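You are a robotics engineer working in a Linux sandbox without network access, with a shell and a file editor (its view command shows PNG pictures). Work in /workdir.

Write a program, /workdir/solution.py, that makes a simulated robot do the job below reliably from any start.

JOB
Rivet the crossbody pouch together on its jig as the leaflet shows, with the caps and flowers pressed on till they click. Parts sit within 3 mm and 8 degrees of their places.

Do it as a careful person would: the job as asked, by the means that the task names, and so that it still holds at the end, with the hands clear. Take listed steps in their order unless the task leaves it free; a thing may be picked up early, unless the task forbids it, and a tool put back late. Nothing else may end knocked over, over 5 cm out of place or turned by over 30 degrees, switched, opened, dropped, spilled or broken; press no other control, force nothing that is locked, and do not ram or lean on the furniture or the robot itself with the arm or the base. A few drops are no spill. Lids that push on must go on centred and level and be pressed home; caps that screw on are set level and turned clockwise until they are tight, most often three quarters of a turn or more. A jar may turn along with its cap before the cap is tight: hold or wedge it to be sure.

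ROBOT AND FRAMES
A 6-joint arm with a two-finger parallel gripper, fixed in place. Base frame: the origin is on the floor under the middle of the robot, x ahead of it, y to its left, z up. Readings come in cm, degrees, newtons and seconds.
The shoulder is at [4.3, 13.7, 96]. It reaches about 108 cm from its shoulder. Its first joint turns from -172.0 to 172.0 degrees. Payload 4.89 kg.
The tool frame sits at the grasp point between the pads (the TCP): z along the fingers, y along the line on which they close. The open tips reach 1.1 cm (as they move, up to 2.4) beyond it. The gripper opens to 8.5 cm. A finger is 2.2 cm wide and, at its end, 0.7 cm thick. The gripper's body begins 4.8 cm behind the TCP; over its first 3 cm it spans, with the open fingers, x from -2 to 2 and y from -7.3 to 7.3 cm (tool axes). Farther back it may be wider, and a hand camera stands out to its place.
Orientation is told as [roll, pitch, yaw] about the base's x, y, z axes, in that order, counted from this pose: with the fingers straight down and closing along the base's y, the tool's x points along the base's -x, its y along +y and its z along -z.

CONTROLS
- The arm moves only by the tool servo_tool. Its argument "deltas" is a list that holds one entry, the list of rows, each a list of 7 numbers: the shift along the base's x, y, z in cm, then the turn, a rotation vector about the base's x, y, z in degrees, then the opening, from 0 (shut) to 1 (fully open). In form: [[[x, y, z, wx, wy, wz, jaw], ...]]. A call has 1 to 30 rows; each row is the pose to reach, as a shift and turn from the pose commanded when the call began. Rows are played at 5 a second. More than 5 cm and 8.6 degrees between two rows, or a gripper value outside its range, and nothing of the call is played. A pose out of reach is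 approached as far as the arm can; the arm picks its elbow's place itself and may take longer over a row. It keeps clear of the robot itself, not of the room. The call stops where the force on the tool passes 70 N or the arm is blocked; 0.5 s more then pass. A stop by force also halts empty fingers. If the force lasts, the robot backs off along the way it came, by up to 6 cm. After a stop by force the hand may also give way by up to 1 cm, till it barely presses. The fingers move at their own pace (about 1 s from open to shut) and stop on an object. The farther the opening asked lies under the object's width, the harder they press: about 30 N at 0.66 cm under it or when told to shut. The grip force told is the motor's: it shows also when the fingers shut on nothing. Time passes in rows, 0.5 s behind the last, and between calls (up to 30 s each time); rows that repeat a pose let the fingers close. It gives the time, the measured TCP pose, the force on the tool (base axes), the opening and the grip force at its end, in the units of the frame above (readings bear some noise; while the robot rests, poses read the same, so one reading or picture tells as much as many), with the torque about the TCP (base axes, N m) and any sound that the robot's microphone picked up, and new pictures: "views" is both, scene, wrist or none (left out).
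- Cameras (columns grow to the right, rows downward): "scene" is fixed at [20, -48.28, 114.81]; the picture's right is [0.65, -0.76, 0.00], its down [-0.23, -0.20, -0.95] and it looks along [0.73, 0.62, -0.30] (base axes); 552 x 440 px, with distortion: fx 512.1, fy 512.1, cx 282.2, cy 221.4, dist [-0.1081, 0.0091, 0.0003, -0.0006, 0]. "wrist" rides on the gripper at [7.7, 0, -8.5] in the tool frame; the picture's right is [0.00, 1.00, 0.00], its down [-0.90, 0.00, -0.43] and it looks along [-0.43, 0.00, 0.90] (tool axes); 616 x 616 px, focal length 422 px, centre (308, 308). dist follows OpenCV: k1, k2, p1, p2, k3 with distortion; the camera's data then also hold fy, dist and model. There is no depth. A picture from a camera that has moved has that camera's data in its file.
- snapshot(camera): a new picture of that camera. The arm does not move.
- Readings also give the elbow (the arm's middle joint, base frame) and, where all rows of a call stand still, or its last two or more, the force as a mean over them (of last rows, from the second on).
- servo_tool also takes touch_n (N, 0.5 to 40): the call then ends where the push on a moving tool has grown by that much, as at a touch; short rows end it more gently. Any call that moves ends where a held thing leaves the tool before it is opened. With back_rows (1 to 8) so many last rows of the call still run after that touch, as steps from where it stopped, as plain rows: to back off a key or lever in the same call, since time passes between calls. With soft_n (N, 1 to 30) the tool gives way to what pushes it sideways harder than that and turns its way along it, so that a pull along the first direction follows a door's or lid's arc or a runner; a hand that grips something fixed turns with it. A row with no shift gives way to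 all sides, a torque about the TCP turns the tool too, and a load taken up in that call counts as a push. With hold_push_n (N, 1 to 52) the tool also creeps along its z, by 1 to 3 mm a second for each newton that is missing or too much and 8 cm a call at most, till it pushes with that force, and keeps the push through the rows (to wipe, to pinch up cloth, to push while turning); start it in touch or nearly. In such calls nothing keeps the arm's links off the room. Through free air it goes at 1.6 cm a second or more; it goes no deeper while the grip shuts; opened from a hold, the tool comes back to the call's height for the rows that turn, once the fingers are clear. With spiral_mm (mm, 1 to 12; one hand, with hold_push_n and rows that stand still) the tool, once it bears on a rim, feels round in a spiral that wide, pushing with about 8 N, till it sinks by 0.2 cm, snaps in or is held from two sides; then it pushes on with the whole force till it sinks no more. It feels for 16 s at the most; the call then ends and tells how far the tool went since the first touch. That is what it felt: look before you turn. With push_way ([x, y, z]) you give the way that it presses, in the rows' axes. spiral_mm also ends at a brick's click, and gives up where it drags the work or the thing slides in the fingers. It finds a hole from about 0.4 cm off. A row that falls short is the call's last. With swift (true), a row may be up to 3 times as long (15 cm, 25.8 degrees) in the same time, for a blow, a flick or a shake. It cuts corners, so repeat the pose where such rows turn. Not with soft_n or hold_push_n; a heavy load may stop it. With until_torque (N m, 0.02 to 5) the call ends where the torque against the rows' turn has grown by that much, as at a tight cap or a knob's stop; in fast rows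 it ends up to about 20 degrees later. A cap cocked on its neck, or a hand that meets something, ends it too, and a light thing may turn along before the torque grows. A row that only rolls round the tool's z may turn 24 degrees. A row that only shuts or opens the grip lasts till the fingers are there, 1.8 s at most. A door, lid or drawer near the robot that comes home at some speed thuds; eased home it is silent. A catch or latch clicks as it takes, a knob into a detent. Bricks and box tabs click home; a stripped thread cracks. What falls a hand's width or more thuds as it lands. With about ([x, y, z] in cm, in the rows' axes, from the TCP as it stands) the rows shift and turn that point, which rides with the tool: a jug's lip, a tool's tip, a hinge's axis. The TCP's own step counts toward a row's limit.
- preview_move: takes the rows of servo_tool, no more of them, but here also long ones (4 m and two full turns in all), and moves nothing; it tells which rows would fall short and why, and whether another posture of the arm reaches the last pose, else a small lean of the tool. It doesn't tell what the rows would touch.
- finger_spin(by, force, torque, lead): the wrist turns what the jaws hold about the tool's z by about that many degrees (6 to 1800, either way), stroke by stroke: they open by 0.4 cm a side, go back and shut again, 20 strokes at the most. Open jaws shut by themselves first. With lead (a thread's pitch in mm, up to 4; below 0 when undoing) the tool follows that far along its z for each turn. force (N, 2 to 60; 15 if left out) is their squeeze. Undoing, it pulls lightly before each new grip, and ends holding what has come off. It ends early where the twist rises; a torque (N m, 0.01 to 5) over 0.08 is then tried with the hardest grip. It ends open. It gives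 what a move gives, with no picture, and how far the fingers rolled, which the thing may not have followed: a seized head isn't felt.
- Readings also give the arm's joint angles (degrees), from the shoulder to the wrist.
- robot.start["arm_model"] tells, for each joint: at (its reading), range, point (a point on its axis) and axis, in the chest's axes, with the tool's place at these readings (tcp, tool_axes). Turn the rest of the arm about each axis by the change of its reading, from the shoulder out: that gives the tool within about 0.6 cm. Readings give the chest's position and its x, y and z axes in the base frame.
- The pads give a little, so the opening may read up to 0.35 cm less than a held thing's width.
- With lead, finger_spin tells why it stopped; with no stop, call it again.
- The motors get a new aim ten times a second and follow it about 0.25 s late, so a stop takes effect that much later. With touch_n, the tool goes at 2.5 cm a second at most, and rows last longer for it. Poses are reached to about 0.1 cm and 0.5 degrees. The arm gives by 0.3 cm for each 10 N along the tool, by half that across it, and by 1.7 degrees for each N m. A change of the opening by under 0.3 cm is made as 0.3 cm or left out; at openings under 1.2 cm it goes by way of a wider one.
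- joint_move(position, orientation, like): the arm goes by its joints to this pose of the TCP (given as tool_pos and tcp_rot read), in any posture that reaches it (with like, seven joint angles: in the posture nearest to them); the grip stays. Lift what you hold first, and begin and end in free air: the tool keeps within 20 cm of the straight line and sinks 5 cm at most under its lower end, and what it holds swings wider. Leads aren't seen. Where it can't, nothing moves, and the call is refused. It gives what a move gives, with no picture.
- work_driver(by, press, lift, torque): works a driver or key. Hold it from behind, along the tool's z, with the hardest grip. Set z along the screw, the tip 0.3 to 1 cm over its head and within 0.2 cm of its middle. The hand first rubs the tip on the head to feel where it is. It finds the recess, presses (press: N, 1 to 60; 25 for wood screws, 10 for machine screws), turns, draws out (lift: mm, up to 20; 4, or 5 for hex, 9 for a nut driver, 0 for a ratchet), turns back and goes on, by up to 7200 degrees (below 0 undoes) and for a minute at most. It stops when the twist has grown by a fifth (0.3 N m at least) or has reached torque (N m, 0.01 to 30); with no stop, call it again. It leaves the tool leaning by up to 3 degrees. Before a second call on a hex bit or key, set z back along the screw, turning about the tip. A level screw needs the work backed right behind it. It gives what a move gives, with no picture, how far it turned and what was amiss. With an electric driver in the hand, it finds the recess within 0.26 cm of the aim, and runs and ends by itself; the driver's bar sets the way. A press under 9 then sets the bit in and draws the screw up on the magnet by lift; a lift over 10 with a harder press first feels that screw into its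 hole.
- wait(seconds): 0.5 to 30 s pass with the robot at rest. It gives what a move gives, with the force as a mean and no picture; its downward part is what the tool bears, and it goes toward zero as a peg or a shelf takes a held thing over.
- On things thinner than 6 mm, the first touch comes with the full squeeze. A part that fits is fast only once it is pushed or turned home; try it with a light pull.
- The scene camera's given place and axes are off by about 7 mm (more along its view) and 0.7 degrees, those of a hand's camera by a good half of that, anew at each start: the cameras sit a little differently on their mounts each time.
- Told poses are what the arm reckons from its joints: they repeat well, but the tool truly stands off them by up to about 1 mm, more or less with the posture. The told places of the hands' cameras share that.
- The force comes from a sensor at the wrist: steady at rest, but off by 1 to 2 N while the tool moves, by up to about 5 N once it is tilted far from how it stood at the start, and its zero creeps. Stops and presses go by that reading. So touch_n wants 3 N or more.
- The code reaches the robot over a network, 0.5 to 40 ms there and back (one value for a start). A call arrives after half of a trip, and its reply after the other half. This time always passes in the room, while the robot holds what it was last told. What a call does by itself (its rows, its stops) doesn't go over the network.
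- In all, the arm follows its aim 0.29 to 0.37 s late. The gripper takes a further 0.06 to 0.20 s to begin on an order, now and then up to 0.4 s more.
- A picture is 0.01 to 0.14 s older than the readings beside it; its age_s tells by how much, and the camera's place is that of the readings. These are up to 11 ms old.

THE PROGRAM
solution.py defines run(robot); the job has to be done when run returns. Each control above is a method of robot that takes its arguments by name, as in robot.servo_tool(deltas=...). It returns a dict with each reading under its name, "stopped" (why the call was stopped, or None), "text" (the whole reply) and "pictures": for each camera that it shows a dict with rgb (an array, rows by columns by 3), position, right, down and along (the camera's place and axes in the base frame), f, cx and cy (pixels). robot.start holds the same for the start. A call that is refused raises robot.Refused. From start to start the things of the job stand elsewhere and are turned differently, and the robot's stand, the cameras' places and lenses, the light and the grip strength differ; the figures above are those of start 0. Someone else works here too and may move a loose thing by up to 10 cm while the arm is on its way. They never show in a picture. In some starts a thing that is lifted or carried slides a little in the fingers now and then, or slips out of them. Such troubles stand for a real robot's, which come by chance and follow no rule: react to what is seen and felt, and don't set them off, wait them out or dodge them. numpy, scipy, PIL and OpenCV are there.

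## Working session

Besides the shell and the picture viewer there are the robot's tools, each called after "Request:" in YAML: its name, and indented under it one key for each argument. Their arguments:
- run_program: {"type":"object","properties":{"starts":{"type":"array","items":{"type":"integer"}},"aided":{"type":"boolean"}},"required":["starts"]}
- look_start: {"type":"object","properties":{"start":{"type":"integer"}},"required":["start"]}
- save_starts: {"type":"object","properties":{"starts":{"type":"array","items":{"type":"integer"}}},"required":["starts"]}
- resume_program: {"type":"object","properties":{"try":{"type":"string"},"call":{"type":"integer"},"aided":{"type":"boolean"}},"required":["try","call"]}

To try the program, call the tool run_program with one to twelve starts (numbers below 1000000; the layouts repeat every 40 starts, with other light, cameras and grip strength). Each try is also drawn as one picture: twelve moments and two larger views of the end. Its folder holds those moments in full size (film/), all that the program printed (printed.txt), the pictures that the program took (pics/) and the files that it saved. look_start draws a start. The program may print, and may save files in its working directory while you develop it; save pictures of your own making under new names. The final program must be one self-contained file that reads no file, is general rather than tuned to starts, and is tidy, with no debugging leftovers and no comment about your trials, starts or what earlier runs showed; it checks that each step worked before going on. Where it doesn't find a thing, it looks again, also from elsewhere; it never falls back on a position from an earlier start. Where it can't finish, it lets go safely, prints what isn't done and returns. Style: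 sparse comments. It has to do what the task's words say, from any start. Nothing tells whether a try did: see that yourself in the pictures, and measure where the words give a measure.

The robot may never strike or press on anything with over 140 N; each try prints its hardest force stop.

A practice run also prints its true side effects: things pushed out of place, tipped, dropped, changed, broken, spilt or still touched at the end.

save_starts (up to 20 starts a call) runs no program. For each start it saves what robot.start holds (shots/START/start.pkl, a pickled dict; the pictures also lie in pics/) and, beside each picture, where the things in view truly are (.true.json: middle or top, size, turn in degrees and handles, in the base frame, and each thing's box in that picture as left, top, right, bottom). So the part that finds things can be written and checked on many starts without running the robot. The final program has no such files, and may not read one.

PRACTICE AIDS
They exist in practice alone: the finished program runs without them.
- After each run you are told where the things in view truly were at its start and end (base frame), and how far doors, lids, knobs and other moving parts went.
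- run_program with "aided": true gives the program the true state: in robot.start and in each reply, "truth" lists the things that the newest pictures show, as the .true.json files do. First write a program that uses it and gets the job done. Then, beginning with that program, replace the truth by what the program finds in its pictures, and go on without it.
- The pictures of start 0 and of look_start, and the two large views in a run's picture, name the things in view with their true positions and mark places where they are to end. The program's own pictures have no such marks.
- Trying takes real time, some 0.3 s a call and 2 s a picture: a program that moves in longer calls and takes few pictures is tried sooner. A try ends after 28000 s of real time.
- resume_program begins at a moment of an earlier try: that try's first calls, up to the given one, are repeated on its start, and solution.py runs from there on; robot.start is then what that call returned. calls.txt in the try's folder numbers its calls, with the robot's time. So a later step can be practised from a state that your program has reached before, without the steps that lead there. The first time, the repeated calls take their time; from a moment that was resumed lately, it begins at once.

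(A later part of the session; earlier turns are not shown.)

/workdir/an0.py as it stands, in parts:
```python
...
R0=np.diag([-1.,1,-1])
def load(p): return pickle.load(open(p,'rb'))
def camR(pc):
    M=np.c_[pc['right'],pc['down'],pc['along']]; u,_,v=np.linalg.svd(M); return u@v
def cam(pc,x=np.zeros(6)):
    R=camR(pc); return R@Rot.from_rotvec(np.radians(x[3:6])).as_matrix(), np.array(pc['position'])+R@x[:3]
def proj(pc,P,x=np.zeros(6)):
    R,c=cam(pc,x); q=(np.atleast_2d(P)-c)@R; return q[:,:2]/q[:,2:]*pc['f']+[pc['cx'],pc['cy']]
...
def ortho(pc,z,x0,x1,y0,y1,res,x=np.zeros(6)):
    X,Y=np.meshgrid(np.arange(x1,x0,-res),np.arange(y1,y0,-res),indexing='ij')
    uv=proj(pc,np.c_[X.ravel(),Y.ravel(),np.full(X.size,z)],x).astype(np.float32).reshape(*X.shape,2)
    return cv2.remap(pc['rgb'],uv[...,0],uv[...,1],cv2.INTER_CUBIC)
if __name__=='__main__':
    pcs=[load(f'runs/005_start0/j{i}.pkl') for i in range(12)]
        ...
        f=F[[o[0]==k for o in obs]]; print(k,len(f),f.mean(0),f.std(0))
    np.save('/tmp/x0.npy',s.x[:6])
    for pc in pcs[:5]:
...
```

```bash
cd /workdir; cat > an1.py <<'E'
from an0 import *
import glob
for f in [f'runs/005_start0/j{i}.pkl' for i in range(12)]+[f'runs/005_start0/p{i}.pkl' for i in range(6)]+sorted(glob.glob('runs/004_start0/tray*.pkl')):
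    pc=load(f); Rt=Rot.from_euler('xyz',pc['tcp_rot'],degrees=True).as_matrix()@R0
    print(f[-10:],pc['tool_pos'],pc['tcp_rot'],pc['position']-np.array(pc['tool_pos'])-Rt@[7.7,0,-8.5],(Rt.T@camR(pc))[:,2]*100,(Rt.T@camR(pc))[:,0]*100)
for s in range(12):
    d=load(f'shots/{s}/start.pkl'); pc=d['pictures']['wrist']; Rt=Rot.from_euler('xyz',d['tcp_rot'],degrees=True).as_matrix()@R0
    print(s,pc['position']-np.array(d['tool_pos'])-Rt@[7.7,0,-8.5],(Rt.T@camR(pc))[:,2]*100,(Rt.T@camR(pc))[:,0]*100,np.array(d['arm_model']['tcp'])+d['chest position']-d['tool_pos'])
E
python3 an1.py
```

```text
rt0/j0.pkl [87.95, 20.0, 88.0] [0.0, 0.0, 0.1] [-0.01  -0.127 -0.08 ] [-43.03    0.055  90.269] [ -0.103 100.     -0.109]
rt0/j1.pkl [84.99, 20.05, 84.04] [0.0, 0.0, 0.1] [-0.01  -0.117 -0.08 ] [-43.021   0.062  90.273] [ -0.091 100.     -0.112]
rt0/j2.pkl [89.96, 20.02, 82.0] [0.0, 0.0, 0.1] [-0.    -0.127 -0.08 ] [-43.009   0.05   90.278] [ -0.147 100.     -0.126]
rt0/j3.pkl [81.99, 19.99, 82.01] [0.0, 0.0, 0.1] [ 0.01  -0.127 -0.09 ] [-43.001   0.017  90.282] [ -0.145 100.     -0.088]
rt0/j4.pkl [87.95, 20.0, 87.95] [0.0, 0.1, 45.1] [-0.005 -0.126 -0.063] [-43.06    0.083  90.254] [ -0.035 100.     -0.109]
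rt0/j5.pkl [87.0, 20.08, 87.99] [0.1, 0.1, 89.8] [-0.038 -0.125 -0.093] [-43.138  -0.066  90.217] [ -0.105 100.      0.023]
rt0/j6.pkl [87.98, 20.0, 87.99] [-0.1, 0.1, -45.0] [-0.036 -0.125 -0.083] [-43.09    0.019  90.24 ] [ -0.129 100.     -0.083]
rt0/j7.pkl [86.97, 20.01, 88.0] [-0.2, 0.0, -89.7] [-0.049 -0.14  -0.08 ] [-42.899   0.001  90.331] [ -0.126 100.     -0.06 ]
rt0/j8.pkl [86.02, 19.99, 88.02] [-0.2, 0.0, -139.9] [-0.059 -0.147 -0.06 ] [-42.877  -0.018  90.341] [ -0.014 100.      0.013]
rt0/j9.pkl [89.97, 20.05, 86.05] [0.0, -19.9, 0.1] [-0.007 -0.132 -0.072] [-43.047   0.104  90.261] [ -0.119 100.     -0.172]
t0/j10.pkl [88.01, 17.01, 86.03] [0.0, 0.1, 0.1] [ 0.005 -0.127 -0.093] [-43.038   0.054  90.265] [ -0.06  100.     -0.089]
t0/j11.pkl [87.99, 23.0, 86.02] [0.0, 0.1, 0.1] [-0.015 -0.117 -0.073] [-43.058   0.052  90.255] [ -0.055 100.     -0.084]
rt0/p0.pkl [88.0, 38.99, 87.95] [0.0, 0.2, 0.1] [-0.03  -0.137 -0.077] [-43.126   0.031  90.223] [ -0.064 100.     -0.065]
rt0/p1.pkl [84.95, 38.96, 82.92] [0.0, 0.1, 0.1] [-0.035 -0.147 -0.083] [-43.07    0.012  90.25 ] [ -0.079 100.     -0.051]
rt0/p2.pkl [90.99, 38.94, 81.97] [0.2, -9.9, 0.1] [-0.023 -0.125 -0.08 ] [-43.108  -0.067  90.231] [ -0.152 100.      0.002]
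rt0/p3.pkl [88.01, 52.0, 87.96] [0.1, -19.7, 0.1] [-0.025 -0.118 -0.077] [-43.081  -0.     90.244] [ -0.07  100.     -0.033]
rt0/p4.pkl [81.97, 51.95, 83.94] [0.0, -5.2, 0.1] [-0.021 -0.125 -0.057] [-43.046   0.087  90.261] [ -0.083 100.     -0.135]
rt0/p5.pkl [90.98, 51.92, 82.97] [0.0, -24.8, 0.1] [ 0.015 -0.102 -0.056] [-43.049  -0.015  90.26 ] [ -0.053 100.     -0.009]
/trayL.pkl [83.2, 30.84, 89.46] [-0.1, 17.3, -0.1] [-0.046 -0.123 -0.095] [-43.094   0.109  90.238] [ -0.091 100.     -0.164]
trayLa.pkl [91.2, 24.76, 82.34] [0.1, -7.4, 0.1] [-0.009 -0.13  -0.087] [-43.042   0.083  90.263] [ -0.154 100.     -0.165]
trayLb.pkl [91.2, 37.83, 82.36] [0.1, -7.4, 0.1] [ 0.001 -0.12  -0.067] [-43.127  -0.001  90.222] [ -0.093 100.     -0.043]
/trayR.pkl [80.0, -12.02, 91.99] [0.0, 25.1, -0.1] [-0.033 -0.146 -0.094] [-42.99    0.16   90.288] [ -0.045 100.     -0.199]
trayRa.pkl [81.98, -4.96, 83.07] [-0.2, 0.1, -0.1] [-0.015 -0.123 -0.083] [-43.086   0.013  90.242] [ -0.045 100.     -0.035]
trayRb.pkl [79.95, -18.99, 82.99] [0.0, 0.0, -0.1] [-0.04  -0.103 -0.07 ] [-43.033   0.017  90.267] [ -0.06  100.     -0.047]
trayRc.pkl [90.0, -20.0, 83.01] [-0.1, 0.1, -0.1] [ 0.005 -0.118 -0.053] [-43.026   0.121  90.271] [ -0.026 100.     -0.146]
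trayRd.pkl [92.03, -3.95, 82.97] [-0.1, 0.1, -0.1] [-0.025 -0.138 -0.073] [-43.127   0.038  90.223] [ -0.016 100.     -0.05 ]
0 [-0.03  -0.097 -0.06 ] [-43.001   0.074  90.282] [ -0.131 100.     -0.144] [ 0.    0.03 -0.01]
1 [-0.14 -0.05 -0.09] [-43.001   0.043  90.282] [ -0.043 100.     -0.068] [-0.01 -0.01  0.  ]
2 [-0.05   0.095 -0.1  ] [-43.06    0.078  90.254] [  0.159 100.     -0.011] [-0.01 -0.01 -0.01]
3 [ 0.025  0.12  -0.083] [-43.07   -0.047  90.25 ] [ -0.044 100.      0.031] [-0.01  0.   -0.02]
4 [ 0.09   0.097 -0.08 ] [-43.09   -0.006  90.24 ] [ -0.01  100.      0.002] [ 0.    0.01 -0.01]
5 [-0.065  0.04  -0.077] [-42.924   0.062  90.319] [ -0.086 100.     -0.11 ] [ 0.    0.   -0.01]
6 [-0.075 -0.09  -0.067] [-42.961   0.075  90.302] [  0.08  100.     -0.045] [0.02 0.01 0.  ]
7 [-0.05  0.09 -0.06] [-43.05   -0.271  90.259] [ 0.043 99.999  0.321] [-0.03 -0.01 -0.01]
8 [ 0.025 -0.128 -0.083] [-43.037   0.299  90.265] [  0.191 100.     -0.24 ] [ 0.   -0.01  0.02]
9 [ 0.    -0.149 -0.07 ] [-43.041   0.116  90.263] [  0.044 100.     -0.107] [-0.02 -0.01  0.  ]
10 [ 0.05  0.17 -0.08] [-43.09    0.013  90.24 ] [  0.097 100.      0.032] [-0.01  0.02  0.01]
11 [ 0.19   0.055 -0.07 ] [-43.029  -0.066  90.269] [  0.049 100.      0.096] [0.01 0.   0.01]
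```

```bash
cd /workdir; cat > an2.py <<'E'
from an0 import *
x=np.load('/tmp/x0.npy')
def grid(im,x0,x1,y0,y1,res):
    im=im.copy()
    for X in np.arange(np.ceil(x0),x1):
        r=int(round((x1-X)/res)); im[r,::4]=(255,0,0); cv2.putText(im,f'{X:.0f}',(2,r-2),0,0.4,(255,255,0),1)
    for Y in np.arange(np.ceil(y0),y1):
        c=int(round((y1-Y)/res)); im[::4,c]=(255,0,0); cv2.putText(im,f'{Y:.0f}',(c+2,12),0,0.4,(255,255,0),1)
    return im
def tile(f,z,xc,yc,h=6.0,n=600):
    res=2*h/n; a=(xc-h,xc+h,yc-h,yc+h,res)
    return cv2.resize(grid(ortho(load(f),z,*a,x),*a),(n,n))
if __name__=='__main__':
    T=[tile('runs/005_start0/p5.pkl',75.7,91,52.4),tile('runs/005_start0/p2.pkl',75.7,89,38.5),tile('runs/004_start0/trayRc.pkl',75.7,89.7,-20.1),
    tile('runs/004_start0/trayRb.pkl',75.7,79,-16,3.5),tile('runs/004_start0/trayRd.pkl',76.0,93.5,-2,3.5),tile('runs/005_start0/j2.pkl',76.9,98.7,23,4)]
    cv2.imwrite('/tmp/a.png',np.vstack([np.hstack(T[:3]),np.hstack(T[3:])])[:,:,::-1])
E
python3 an2.py
```

```text
Traceback (most recent call last):
  File "/workdir/an2.py", line 14, in <module>
    T=[tile('runs/005_start0/p5.pkl',75.7,91,52.4),tile('runs/005_start0/p2.pkl',75.7,89,38.5),tile('runs/004_start0/trayRc.pkl',75.7,89.7,-20.1),
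       ~~~~^^^^^^^^^^^^^^^^^^^^^^^^^^^^^^^^^^^^^^^
  File "/workdir/an2.py", line 12, in tile
    return cv2.resize(grid(ortho(load(f),z,*a,x),*a),(n,n))
                      ~~~~^^^^^^^^^^^^^^^^^^^^^^^^^^
  File "/workdir/an2.py", line 6, in grid
    r=int(round((x1-X)/res)); im[r,::4]=(255,0,0); cv2.putText(im,f'{X:.0f}',(2,r-2),0,0.4,(255,255,0),1)
                              ~~^^^^^^^
IndexError: index 600 is out of bounds for axis 0 with size 600
```

View /tmp/a.png

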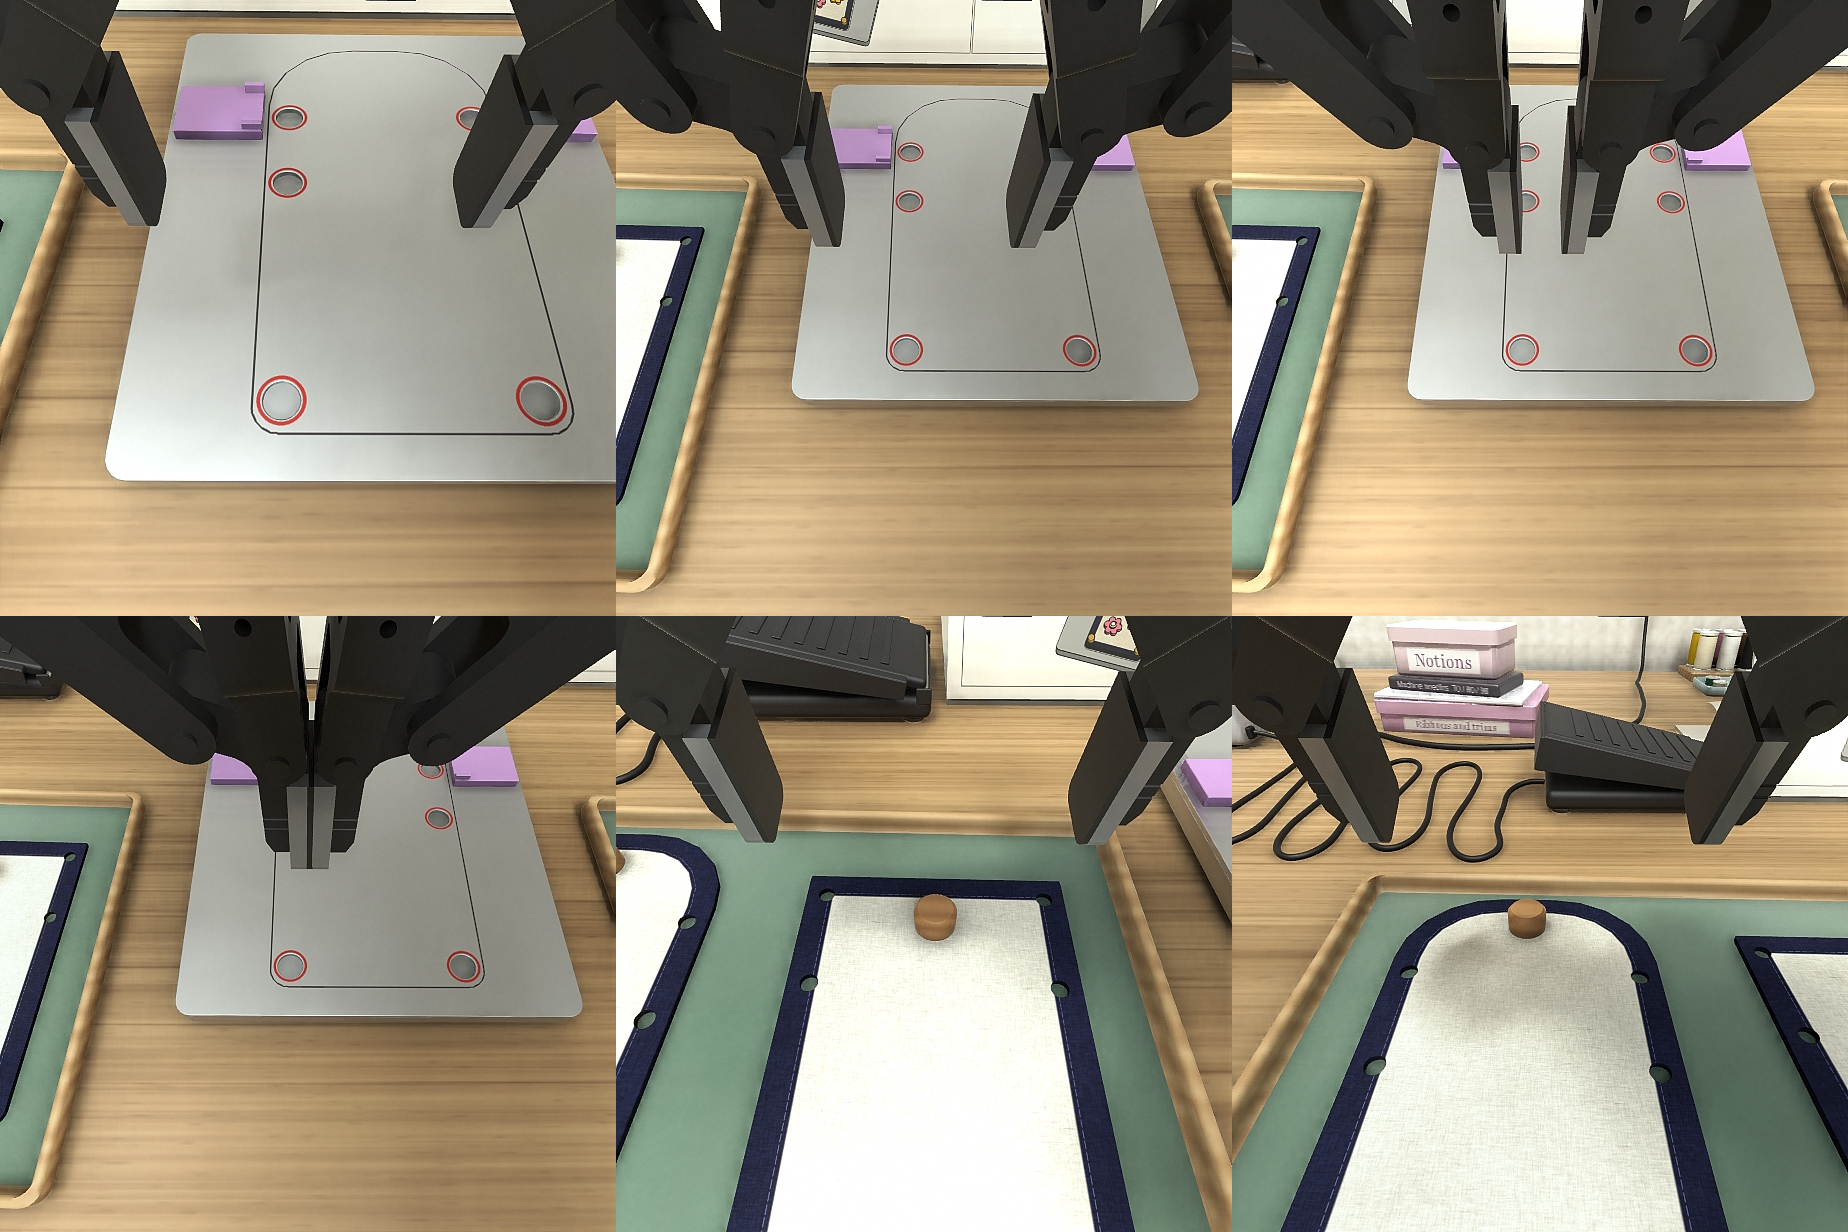

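```bash
cd /workdir; sed -i 's/r=int(round((x1-X)\/res));/r=min(len(im)-1,int(round((x1-X)\/res)));/; s/c=int(round((y1-Y)\/res));/c=min(im.shape[1]-1,int(round((y1-Y)\/res)));/' an2.py; python3 an2.py && echo ok
```

```text
ok
```

View /tmp/a.png

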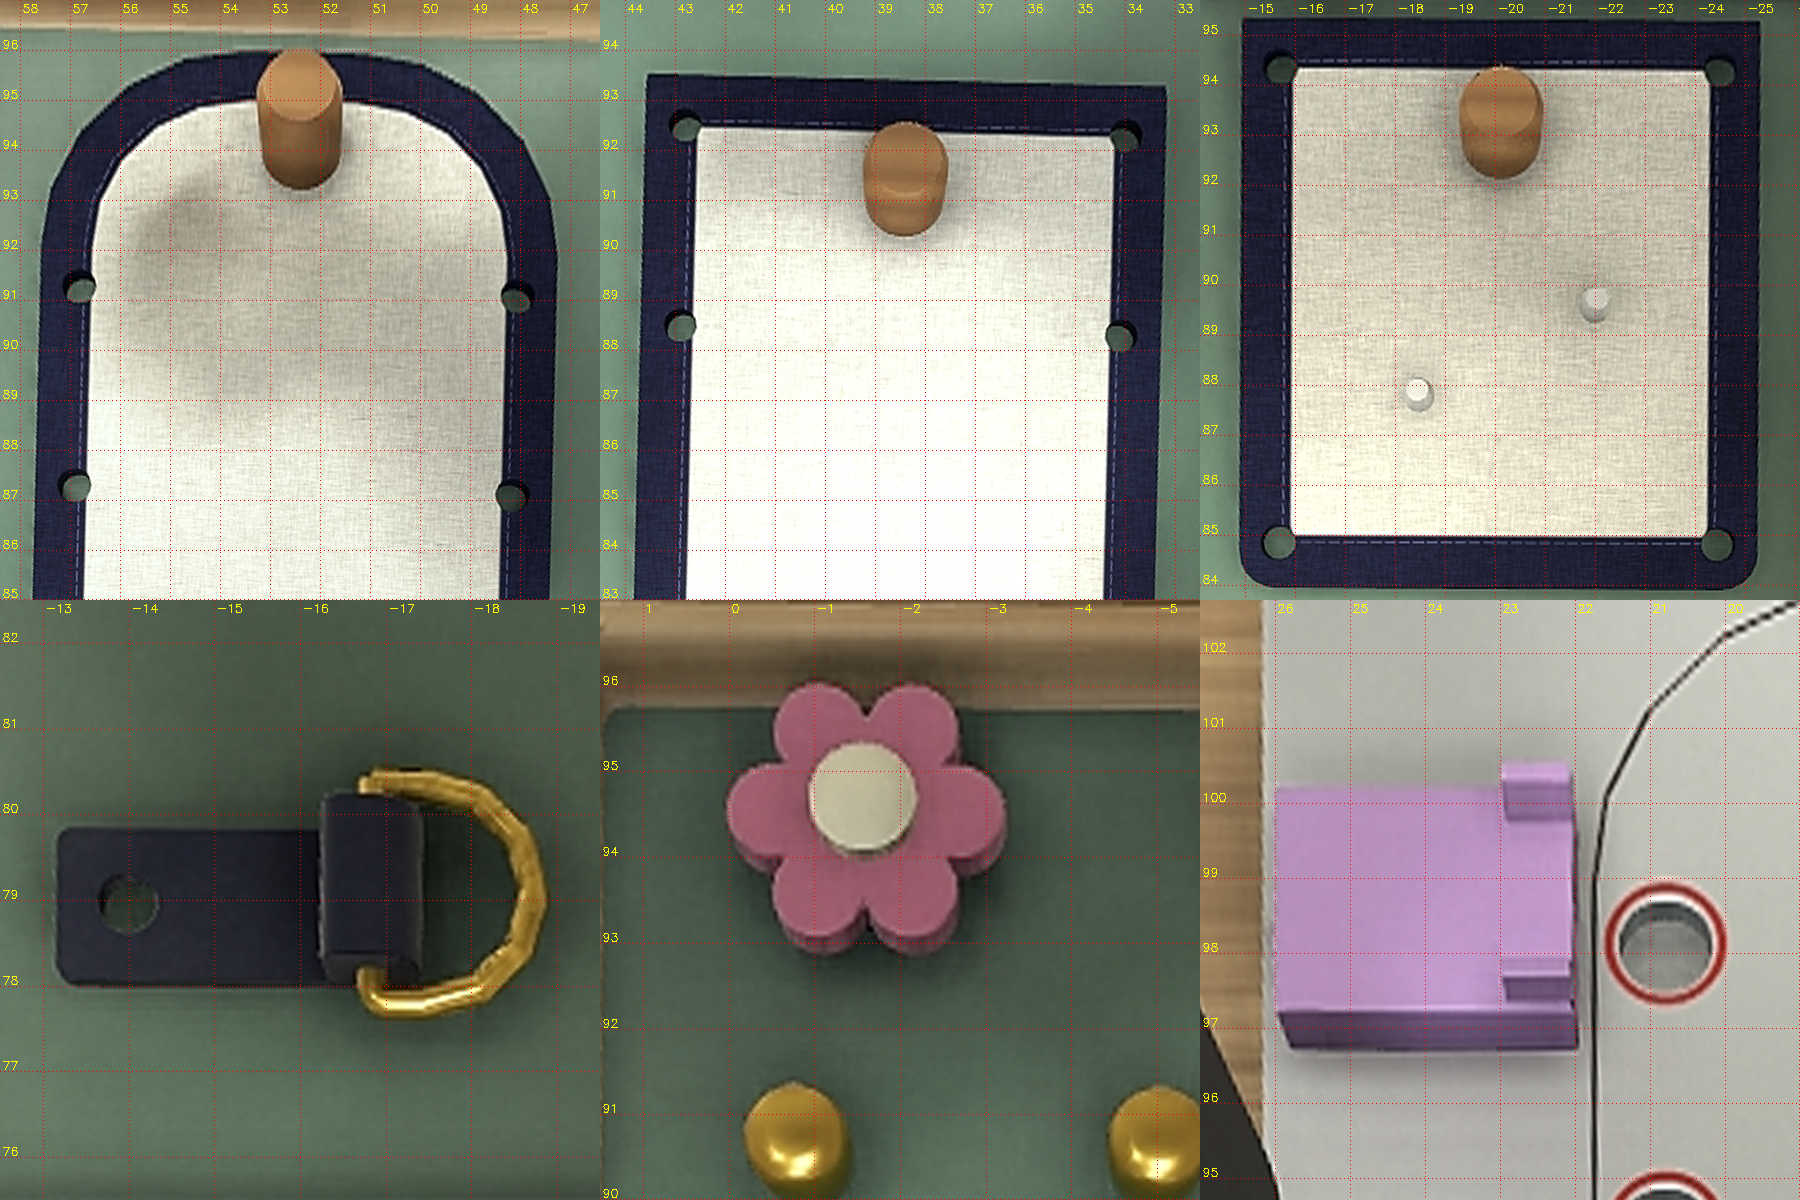

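```bash
cd /workdir; cat > lib1.py <<'E'
import numpy as np, cv2, json, pickle
from scipy.spatial.transform import Rotation as Rot
np.set_printoptions(precision=2,suppress=True,linewidth=160)
R0=np.diag([-1.,1,-1])
def ori(yaw,tilt): return Rot.from_euler('yz',[-tilt,yaw],degrees=True).as_matrix()@R0
def Rz(a): return Rot.from_euler('z',a,degrees=True).as_matrix()
class Arm:
    def __init__(s,robot):
        s.r=robot; s.take(robot.start); s.p=s.mp.copy(); s.R=s.mR.copy(); s.jaw=robot.start['gripper_width']/8.5
        s.jaw=min(s.jaw,1.0)
    def take(s,o):
        s.last=o; s.mp=np.array(o['tool_pos'],float); s.mR=Rot.from_euler('xyz',o['tcp_rot'],degrees=True).as_matrix()@R0
    def go(s,p=None,R=None,w=None,step=4.0,hold=1,turn=8,**kw):
        p=s.p if p is None else np.array(p,float)
        R=s.R if R is None else R
        if w is not None: s.jaw=min(1.0,w/8.5)
        d=p-s.p; rv=Rot.from_matrix(R@s.R.T).as_rotvec(degrees=True)
        n=max(1,int(np.ceil(max(np.linalg.norm(d)/step,np.linalg.norm(rv)/turn))))
        rows=[[float(v) for v in [*(d*min(i,n)/n),*(rv*min(i,n)/n),s.jaw]] for i in range(1,n+1+hold)]
        s.take(s.r.servo_tool(deltas=[rows],**kw))
        s.p,s.R=p,R
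        if s.last['stopped'] or 'out of reach' in s.last['text']:
            print('   STOP',s.last['stopped'],[l for l in s.last['text'].split('\n') if 'reach' in l]); s.p=s.mp.copy(); s.R=s.mR.copy()
        return s.last
    def st(s,n):
        o=s.last; print(n,'t',o['time'],s.mp,s.mp-s.p,Rot.from_matrix(s.mR@s.R.T).as_rotvec(degrees=True),'F',o.get('mean force',o['contact_force']),'M',o['moment'],'w',o['gripper_width'],o['grasp_force'],'el',o['joint angles'][3],[l for l in o['text'].split('\n') if 'sound' in l or 'click' in l or 'hear' in l])
    def pic(s,name,cam='wrist'):
        o=s.r.snapshot(camera=cam)
        pc=dict(o['pictures'][cam]); pc['tool_pos']=s.last['tool_pos']; pc['tcp_rot']=s.last['tcp_rot']; pc['truth']=o.get('truth'); pc['width']=s.last['gripper_width']
        pickle.dump(pc,open(name+'.pkl','wb'))
        cv2.imwrite(name+'.png',pc['rgb'][:,:,::-1])
        return pc
def tcp_for(xy,zlow,R,ahead=0.5,tip=2.37):
    f=-R[:,0].copy(); f[2]=0; f/=np.linalg.norm(f)
    return np.array([*xy,zlow])-f*ahead-R@[1.1,0,tip]
E
cat lib1.py > solution.py; cat >> solution.py <<'E'
def run(robot):
    a=Arm(robot)
    a.go([45.3,-36.9,98],ori(-50,0),w=1.0); a.pic('prof','scene')
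    a.go([43,-33,98],ori(40,0)); a.pic('prof2','scene')
    a.go([70,-10,92],ori(0,20),w=8.5)
    a.go([81,-5,82],ori(0,38)); a.pic('lowposts')
    a.go([88,-4,83],ori(0,38)); a.pic('lowcaps')
    a.go([96,-4,83],ori(0,38)); a.pic('lowflow')
    a.go([92,-20,83],ori(0,38)); a.pic('lowshort')
    a.go([81,-17,82],ori(0,38)); a.pic('lowtab')
    a.go([80,-17,84],ori(0,20))
    a.go([79,-19,83],ori(-80,38)); a.pic('lowtab2')
    R=ori(0,18)
    a.go([78,-2,86],R,w=2.0)
    S=[np.array([85.27+u,16.42+0.125+v]) for u in (13.5,9.5,0) for v in (4.4,-4.4)]
    posts=[(78.05,-0.56),(78.03,-4.76),(78.0,-8.96),(82.25,-0.59),(82.23,-4.79),(82.2,-8.99)]
    for k,(P,s) in enumerate(zip(posts,S)):
        g=tcp_for(P,75.5+0.4,R)
        a.go(g+[0,0,3],R,w=2.0)
        if k==0: a.pic('post_pre')
        a.go(g,step=1); a.st('at')
        a.go(w=0,hold=2); a.st('shut')
        a.go(g+[0,0,4],step=1.5); a.st('up')
        t=tcp_for(s,76.45+0.4,R)
        a.go(t+[0,0,3]); a.go(t+[0,0,0.4],step=1); a.st('hover')
        if k<2: a.pic(f'post_hover{k}')
        a.go(t-[0,0,0.6],step=0.1,touch_n=3); a.st('touch'); print('   depth',a.mp[2]-t[2])
        a.go(w=1.6,hold=2); a.go(a.p+[0,0,4],step=1.5)
    a.go([90,16.5,85],ori(0,0),w=8.5); a.pic('posts_in')
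    a.go([90,30,90],ori(20,20))
    R=ori(25,35)
    g=tcp_for((94.05,52.5),75.5+0.3,R,ahead=0.45)
    a.go(g+[-3,-1.5,4],R,w=3.2); a.st('pre'); a.pic('bp_pre')
    a.go(g+[0,0,2],step=1); a.go(g,step=0.5); a.st('at'); a.pic('bp_at')
    a.go(w=0,hold=2); a.st('shut'); a.pic('bp_shut')
    a.go(g+[-0.3,0,3],step=0.7); a.st('up'); a.pic('bp_up'); a.pic('bp_up_s','scene')
    t=tcp_for((85.27+16.35,16.55),76.45+0.3,R,ahead=0.45)
    a.go(t+[0,0,4],step=2); a.st('over'); a.pic('bp_over'); a.pic('bp_over_s','scene')
E
```

```text
(no output)
```

Request:
run_program:
  starts: [0]
  aided: true

```text
start 0: the program ran to its end; ended at 135 s after 92 calls; force stops 0; side effects: bag make back is still touched; picture: runs/006_start0/film.png
truly, at the start (base frame, cm): rivet post middle [78.1, -0.6, 76.3], turned -90.0 degrees; rivet post middle [78.1, -4.8, 76.3], turned -90.0 degrees; rivet post middle [78.0, -9.0, 76.3], turned -90.0 degrees; rivet post middle [82.3, -0.7, 76.3], turned -90.0 degrees; rivet post middle [82.3, -4.9, 76.3], turned -90.0 degrees; rivet post middle [82.2, -9.0, 76.3], turned -90.0 degrees; back panel middle [86.5, 52.6, 76.2], turned -91.0 degrees; tall pocket middle [85.7, 38.7, 76.2], turned -91.0 degrees; short pocket middle [89.7, -20.0, 76.2], turned -90.0 degrees; strap tab middle [79.0, -16.0, 76.0], turned -90.0 degrees; strap tab middle [79.0, -23.0, 76.0], turned -90.0 degrees; rivet cap middle [86.5, -0.7, 76.0], turned -90.0 degrees; rivet cap middle [86.5, -4.9, 76.0], turned -90.0 degrees; rivet cap middle [86.4, -9.1, 76.0], turned -90.0 degrees; rivet cap middle [90.7, -0.7, 76.0], turned -90.0 degrees; rivet cap middle [90.7, -4.9, 76.0], turned -90.0 degrees
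truly, at the end (base frame, cm): rivet post middle [98.8, 12.1, 77.0], turned -90.0 degrees; rivet post middle [79.5, -1.9, 76.3], turned -92.0 degrees; rivet post middle [85.3, 12.1, 77.0], turned -90.0 degrees; back panel middle [94.0, 16.6, 81.1], turned -92.0 degrees; tall pocket middle [85.7, 38.7, 76.2], turned -91.0 degrees; short pocket middle [89.7, -20.0, 76.2], turned -90.0 degrees; strap tab middle [79.0, -16.0, 76.0], turned -90.0 degrees; strap tab middle [79.0, -23.0, 76.0], turned -90.0 degrees; rivet cap middle [86.5, -0.7, 76.0], turned -90.0 degrees; rivet cap middle [86.5, -4.9, 76.0], turned -90.0 degrees; rivet cap middle [86.4, -9.1, 76.0], turned -90.0 degrees; rivet cap middle [90.7, -0.7, 76.0], turned -90.0 degrees; rivet cap middle [90.7, -4.9, 76.0], turned -90.0 degrees; rivet cap middle [90.6, -9.1, 76.0], turned -90.0 degrees; felt flower middle [94.4, -1.5, 76.1], turned -90.0 degrees; felt flower middle [94.4, -7.5, 76.1], turned -90.0 degrees
truly, parts that move: iron heat dial turns from 0 (shut) to 270 (open) degrees: 0 at the start, 0 to 0 on the way, 0 at the end; sewing pedal turns from 0 (shut) to 11 (open) degrees: -0 at the start, -0 to -0 on the way, -0 at the end
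-0.2  0.1] F [-0.2, 0.4, 0.8] M [-0.05, 0.03, 0.0] w 0.0 24.1 el 58.0 []
   depth -0.5539226374319668
at t 90.8 [82.08 -4.78 78.51] [0.04 0.01 0.02] [ 0.  -0.3  0.1] F [-0.2, 0.3, -0.1] M [-0.03, -0.03, 0.01] w 2.04 0.1 el 89.9 []
shut t 92.3 [82.08 -4.78 78.51] [0.04 0.01 0.02] [ 0.  -0.3  0.1] F [-0.24, 0.38, 0.02] M [-0.03, -0.02, 0.01] w 0.48 27.2 el 89.9 []
up t 93.8 [82.09 -4.78 82.48] [ 0.05  0.01 -0.01] [ 0.  -0.3  0.1] F [-0.3, 0.1, -0.4] M [-0.01, -0.05, 0.0] w 0.48 27.1 el 89.3 []
hover t 97.3 [85.14 20.97 79.88] [0.06 0.02 0.04] [-0.09 -0.3   0.07] F [-0.8, 0.6, 0.0] M [-0.07, -0.09, -0.01] w 0.48 26.3 el 77.0 []
   STOP stopped in row 10: the force on the tool changed by as much as was asked; the commanded pose now lies on the row's line, as far along as the tool got []
touch t 99.9 [85.13 20.96 79.14] [0. 0. 0.] [0. 0. 0.] F [-0.8, 0.1, 1.1] M [-0.01, -0.05, 0.01] w 0.48 27.1 el 77.1 []
   depth -0.3039226374319668
at t 106.4 [82.   -9.01 78.45] [-0.01 -0.02 -0.04] [ 0.19  0.2  -0.24] F [-0.8, 0.4, 0.4] M [-0.03, -0.07, 0.01] w 2.01 0.0 el 88.9 []
shut t 108.2 [82.   -9.01 78.46] [-0.01 -0.02 -0.03] [ 0.19  0.2  -0.24] F [-0.68, 0.43, 0.52] M [-0.07, -0.06, 0.01] w 0.48 27.3 el 88.9 []
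up t 109.6 [82.   -9.01 82.49] [-0.01 -0.02 -0.  ] [ 0.19  0.2  -0.24] F [-0.4, 0.7, -0.5] M [-0.08, -0.06, -0.02] w 0.48 26.3 el 88.2 []
hover t 113.0 [85.06 12.19 79.85] [-0.02  0.04  0.01] [ 0.19  0.2  -0.24] F [-0.1, 0.6, 0.1] M [-0.06, 0.0, -0.01] w 0.48 26.2 el 81.2 []
   STOP stopped in row 9: the force on the tool changed by as much as was asked; the commanded pose now lies on the row's line, as far along as the tool got []
touch t 115.4 [85.06 12.15 79.09] [0. 0. 0.] [0. 0. 0.] F [-0.4, 0.4, 0.5] M [-0.09, -0.04, -0.01] w 0.48 27.0 el 81.4 []
   depth -0.35392263743196395
pre t 123.3 [90.21 50.61 82.37] [-0.02 -0.01 -0.  ] [-0.22 -0.1   0.03] F [-1.2, 1.0, -0.6] M [-0.09, -0.17, -0.09] w 3.25 0.0 el 46.1 []
at t 126.6 [93.26 52.18 78.37] [ 0.03  0.06 -0.  ] [-0.22 -0.1   0.03] F [-1.5, 0.6, -0.8] M [-0.04, -0.21, -0.07] w 3.25 0.0 el 31.0 []
shut t 128.4 [93.26 52.18 78.38] [0.03 0.06 0.01] [-0.22 -0.1   0.03] F [-1.33, 0.72, -0.82] M [-0.07, -0.18, -0.08] w 1.6 30.2 el 31.0 []
up t 130.2 [92.94 52.05 81.34] [ 0.01 -0.07 -0.03] [-0.22 -0.1   0.03] F [-1.6, 1.1, -0.7] M [-0.11, -0.21, -0.11] w 1.6 30.0 el 33.1 []
over t 134.9 [100.79  16.13  83.35] [-0.01 -0.04  0.03] [-0.22 -0.1   0.03] F [-1.7, 1.5, -1.2] M [-0.13, -0.25, -0.15] w 1.6 30.0 el 52.5 []
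```

```bash
cd /workdir; cat > mont.py <<'E'
import sys
from PIL import Image, ImageDraw
# usage: mont.py dir cols size name[:x0,y0,x1,y1] ...
d,cols,S=sys.argv[1],int(sys.argv[2]),int(sys.argv[3]); names=sys.argv[4:]
M=Image.new('RGB',(cols*S,-(-len(names)//cols)*S))
for i,n in enumerate(names):
    n,_,b=n.partition(':'); im=Image.open(f'{d}/{n}.png').convert('RGB')
    if im.size==(616,616): im=im.rotate(180)
    if b: im=im.crop(tuple(map(int,b.split(','))))
    k=S/max(im.size); im=im.resize((int(im.size[0]*k),int(im.size[1]*k)),Image.LANCZOS); ImageDraw.Draw(im).text((3,3),n,fill=(255,255,0))
    M.paste(im,((i%cols)*S,(i//cols)*S))
M.save('/tmp/a.png')
E
grep -E "^(shut|touch|   depth)" runs/006_start0/printed.txt | cut -c1-150 | head -12; python3 mont.py runs/006_start0 4 480 prof prof2 lowposts:150,200,450,500 lowflow:150,150,450,450 lowtab:150,150,450,450 lowtab2:150,150,450,450 post_hover0:158,120,458,420 posts_in bp_at bp_up bp_over bp_up_s:0,100,300,340
```

```text
shut t 28.9 [77.82 -0.56 78.49] [-0.04  0.   -0.  ] [ 0.1  -0.1   0.03] F [-0.49, 0.56, 0.53] M [-0.08, -0.05, -0.01] w 0.48 26.7 el 98.5 []
touch t 36.1 [98.59 20.93 79.35] [0. 0. 0.] [0. 0. 0.] F [-1.2, 1.0, 0.5] M [-0.13, -0.04, -0.03] w 0.48 27.6 el 38.5 []
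   depth -0.09392263743197304
shut t 44.5 [77.83 -4.77 78.49] [-0.01 -0.01 -0.  ] [-0.1   0.1   0.07] F [-0.58, 0.49, 0.38] M [-0.1, -0.06, 0.0] w 0.48 27.2 el 98.0 []
touch t 52.2 [98.56 12.19 79.11] [0. 0. 0.] [0. 0. 0.] F [-0.9, 0.3, 1.2] M [-0.04, -0.05, -0.01] w 0.48 27.0 el 45.0 []
   depth -0.33392263743196793
shut t 60.3 [77.86 -9.   78.48] [ 0.05 -0.04 -0.01] [-0.1   0.1   0.07] F [-0.58, 0.73, -0.11] M [-0.11, -0.08, -0.01] w 0.48 26.6 el 97.1 []
touch t 68.3 [94.54 20.9  79.11] [0. 0. 0.] [0. 0. 0.] F [-1.1, 0.7, 0.5] M [-0.1, -0.11, -0.02] w 0.48 26.9 el 52.6 []
   depth -0.33392263743196793
shut t 76.3 [82.09 -0.6  78.46] [ 0.03 -0.01 -0.03] [ 0.  -0.2  0.1] F [-0.71, 0.71, -0.11] M [-0.07, -0.06, 0.0] w 0.0 24.0 el 90.1 []
touch t 83.8 [94.65 12.14 78.89] [ 0.07 -0.01  0.05] [ 0.  -0.2  0.1] F [-0.2, 0.4, 0.8] M [-0.05, 0.03, 0.0] w 0.0 24.1 el 58.0 []
   depth -0.5539226374319668
```

View /tmp/a.png

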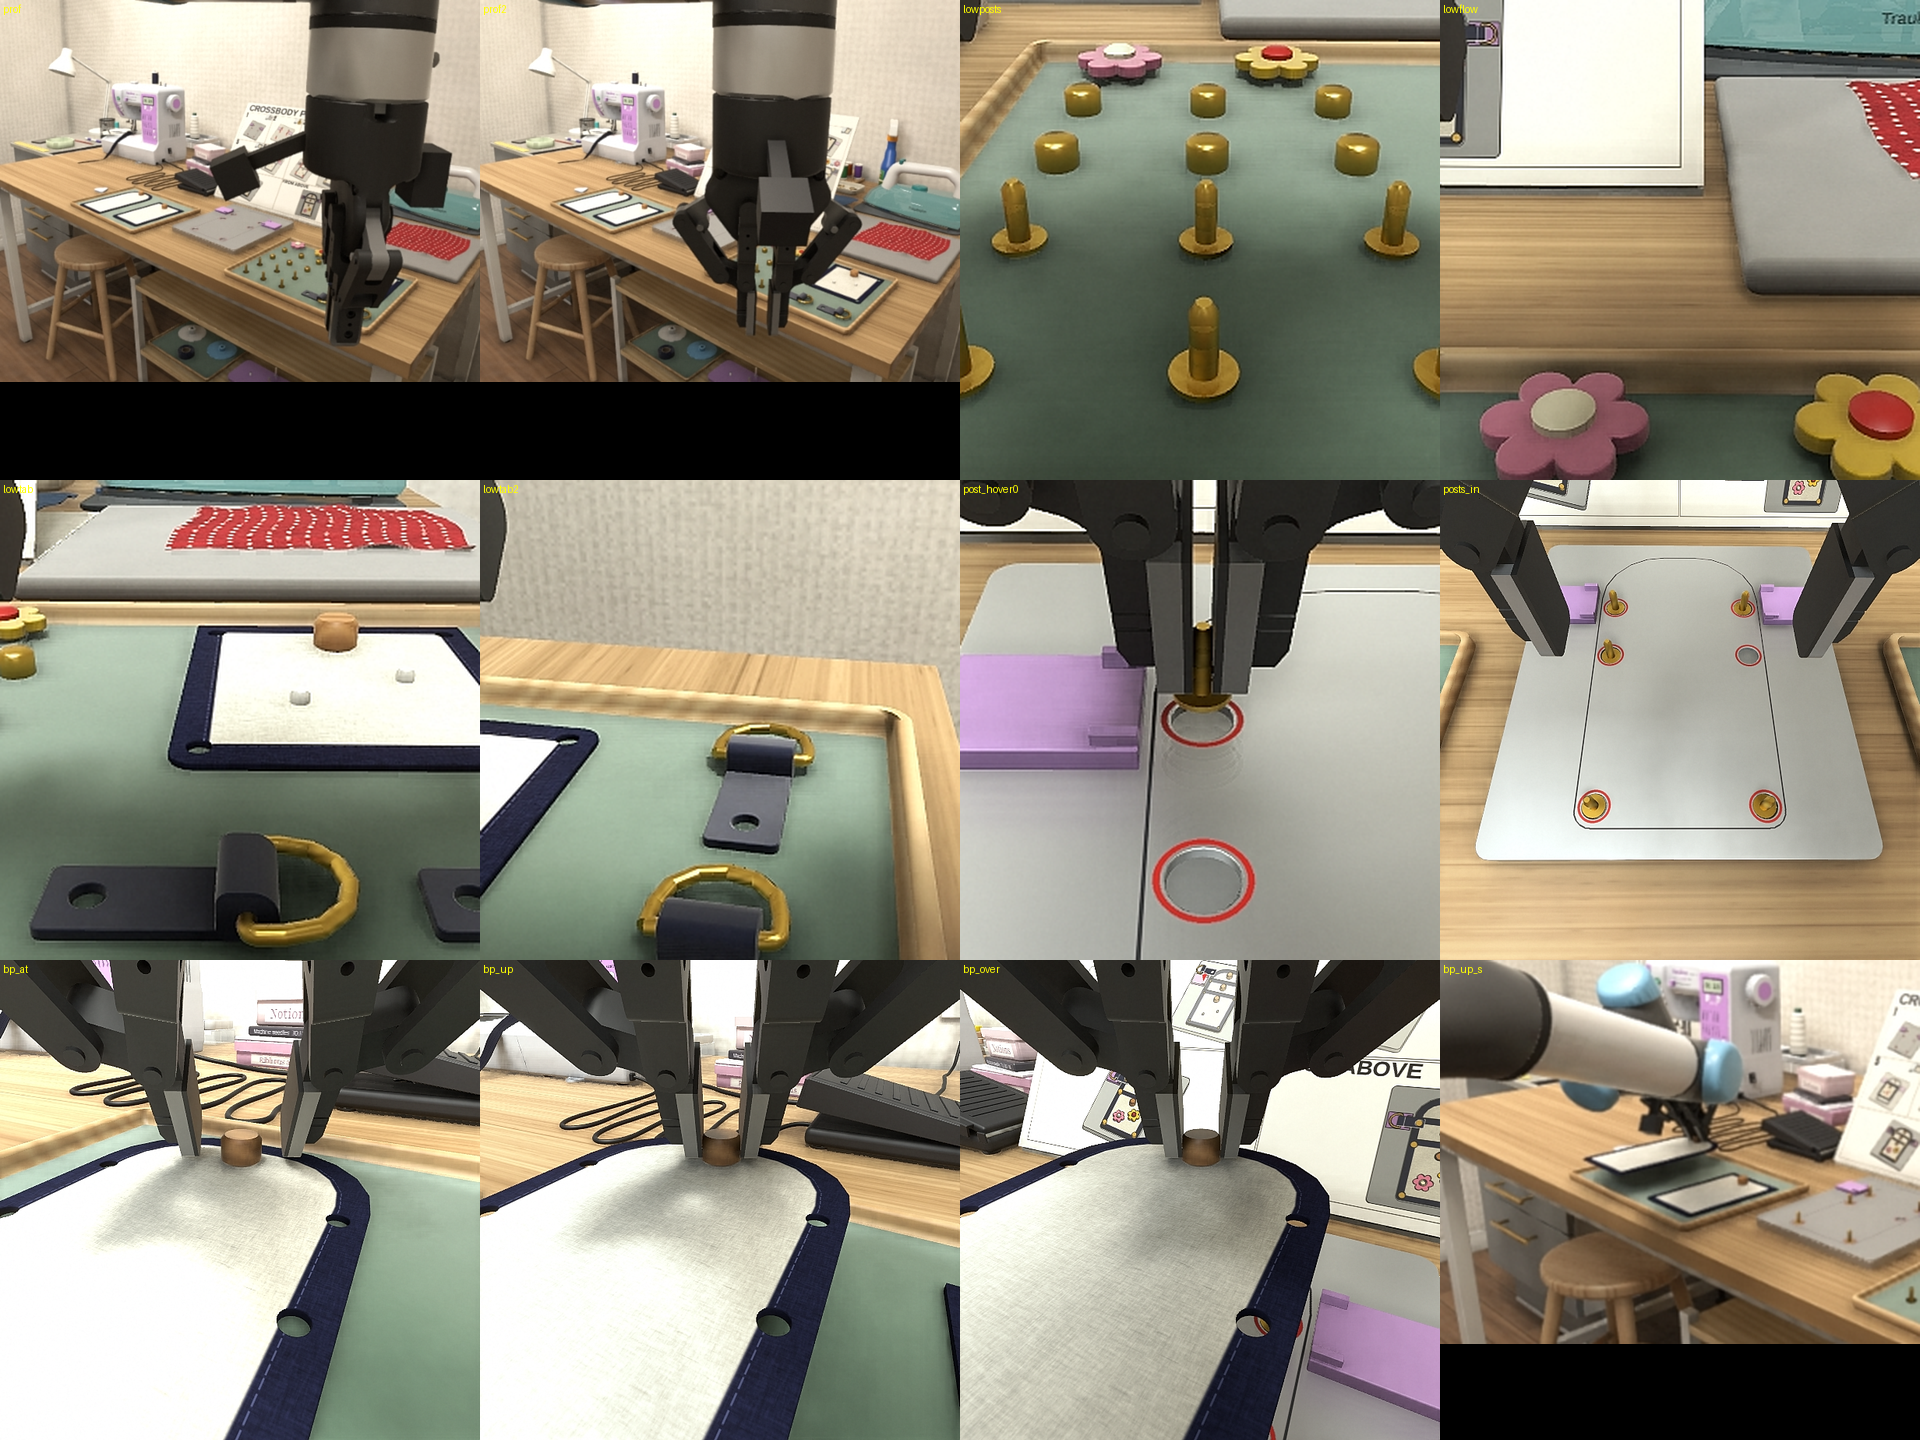

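```bash
cd /workdir; cat > an3.py <<'E'
from an0 import *
x=np.load('/tmp/x0.npy')
def circ(c,r,z,n=48):
    a=np.linspace(0,2*np.pi,n); return np.c_[c[0]+r*np.cos(a),c[1]+r*np.sin(a),np.full(n,z)]
def tile(f,curves,centre,h=40,n=480):
    pc=load(f); uv=proj(pc,centre,x)[0]; k=n/(2*h)
    M=np.array([[-k,0,n/2+k*uv[0]],[0,-k,n/2+k*uv[1]]])
    im=cv2.warpAffine(pc['rgb'],M,(n,n),flags=cv2.INTER_CUBIC)
    for C in curves:
        q=proj(pc,np.array(C,float),x)@M[:,:2].T+M[:,2]
        cv2.polylines(im,[(q*16).astype(np.int32)],False,(255,0,255) ,1,cv2.LINE_AA,4)
    return im
def tri(obs):
    A=np.zeros((3,3)); b=np.zeros(3)
    for f,uv in obs:
        pc=load(f); R,c=cam(pc,x); d=R@[(uv[0]-308)/pc['f'],(uv[1]-308)/pc['f'],1]; d/=np.linalg.norm(d); P=np.eye(3)-np.outer(d,d); A+=P; b+=P@c
    return np.linalg.solve(A,b)
r4,r5,r6='runs/004_start0/','runs/005_start0/','runs/006_start0/'
Z=75.43
def post(c): return [circ(c,r,Z+z) for r,z in ((.6,0),(.6,.12),(.25,.12),(.25,1.4),(.12,1.7))]
def cap(c): return [circ(c,r,Z+z) for r,z in ((.6,0),(.6,.72),(.4,.92))]
def tab(h):
    f=lambda L:[(h[0]+b,h[1]-a,Z+z) for a,b,z in L]
    out=[circ(h,.34,Z+.2),f([(2.25,-.9,.2),(-.85,-.9,.2),(-.85,.9,.2),(2.25,.9,.2)]),f([(3.4,-.9,0),(-.85,-.9,0)])]
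    for b in(-.9,.9): out.append(f([(2.25,b,0),(2.25,b,.8),(2.5,b,1.05),(3.15,b,1.05),(3.4,b,.8),(3.4,b,0)]))
    t=np.linspace(-np.pi/2,np.pi/2,9); out.append(f([(2.85,-1.3,.5)]+[(3.3+1.45*np.cos(s),1.35*np.sin(s),.5) for s in t]+[(2.85,1.3,.5)]))
    return out
def flower(c):
    return [circ((c[0]+np.sin(a),c[1]+np.cos(a)),.53,Z+.85) for a in np.radians(np.arange(0,360,60))]+[circ((c[0]-.866,c[1]+.5),.53,Z+.5),circ(c,.6,Z+1.1)]
if __name__=='__main__':
    P=(78.0,-4.88); C=(86.4,-4.93); H=(78.97,-13.98); F=(94.35,-1.6)
    K=(92.93,-19.98)
    kn=[circ(K,r,Z+z) for r,z in ((.75,.2),(.8,.4),(.8,1.1),(.62,1.3))]+[circ(s,r,Z+z) for s in((87.8,-18.35),(89.6,-21.9)) for r,z in((.29,.2),(.29,.5),(.2,.62))]
    T=[tile(r6+'lowposts.pkl',post(P),[*P,76.2],45),tile(r4+'trayRa.pkl',post(P),[*P,76.2],30),tile(r6+'lowcaps.pkl',cap(C),[*C,76],35),tile(r4+'trayRd.pkl',cap(C),[*C,76],30),
       tile(r6+'lowtab.pkl',tab(H),[H[0],H[1]-2,76],115),tile(r6+'lowtab2.pkl',tab(H),[H[0],H[1]-2,76],100),tile(r6+'lowflow.pkl',flower(F),[*F,76],65),tile(r4+'trayRd.pkl',flower(F),[*F,76],45),
       tile(r6+'lowshort.pkl',kn,[*K,76],45),tile(r6+'lowshort.pkl',kn,[88.5,-20,76],110),tile(r4+'trayRc.pkl',kn,[90.5,-20,76],85),tile(r4+'trayRb.pkl',tab(H),[H[0],H[1]-2,76],80)]
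    cv2.imwrite('/tmp/a.png',np.vstack([np.hstack(T[i:i+4]) for i in (0,4,8)])[:,:,::-1])
E
python3 an3.py && echo ok
```

```text
ok
```

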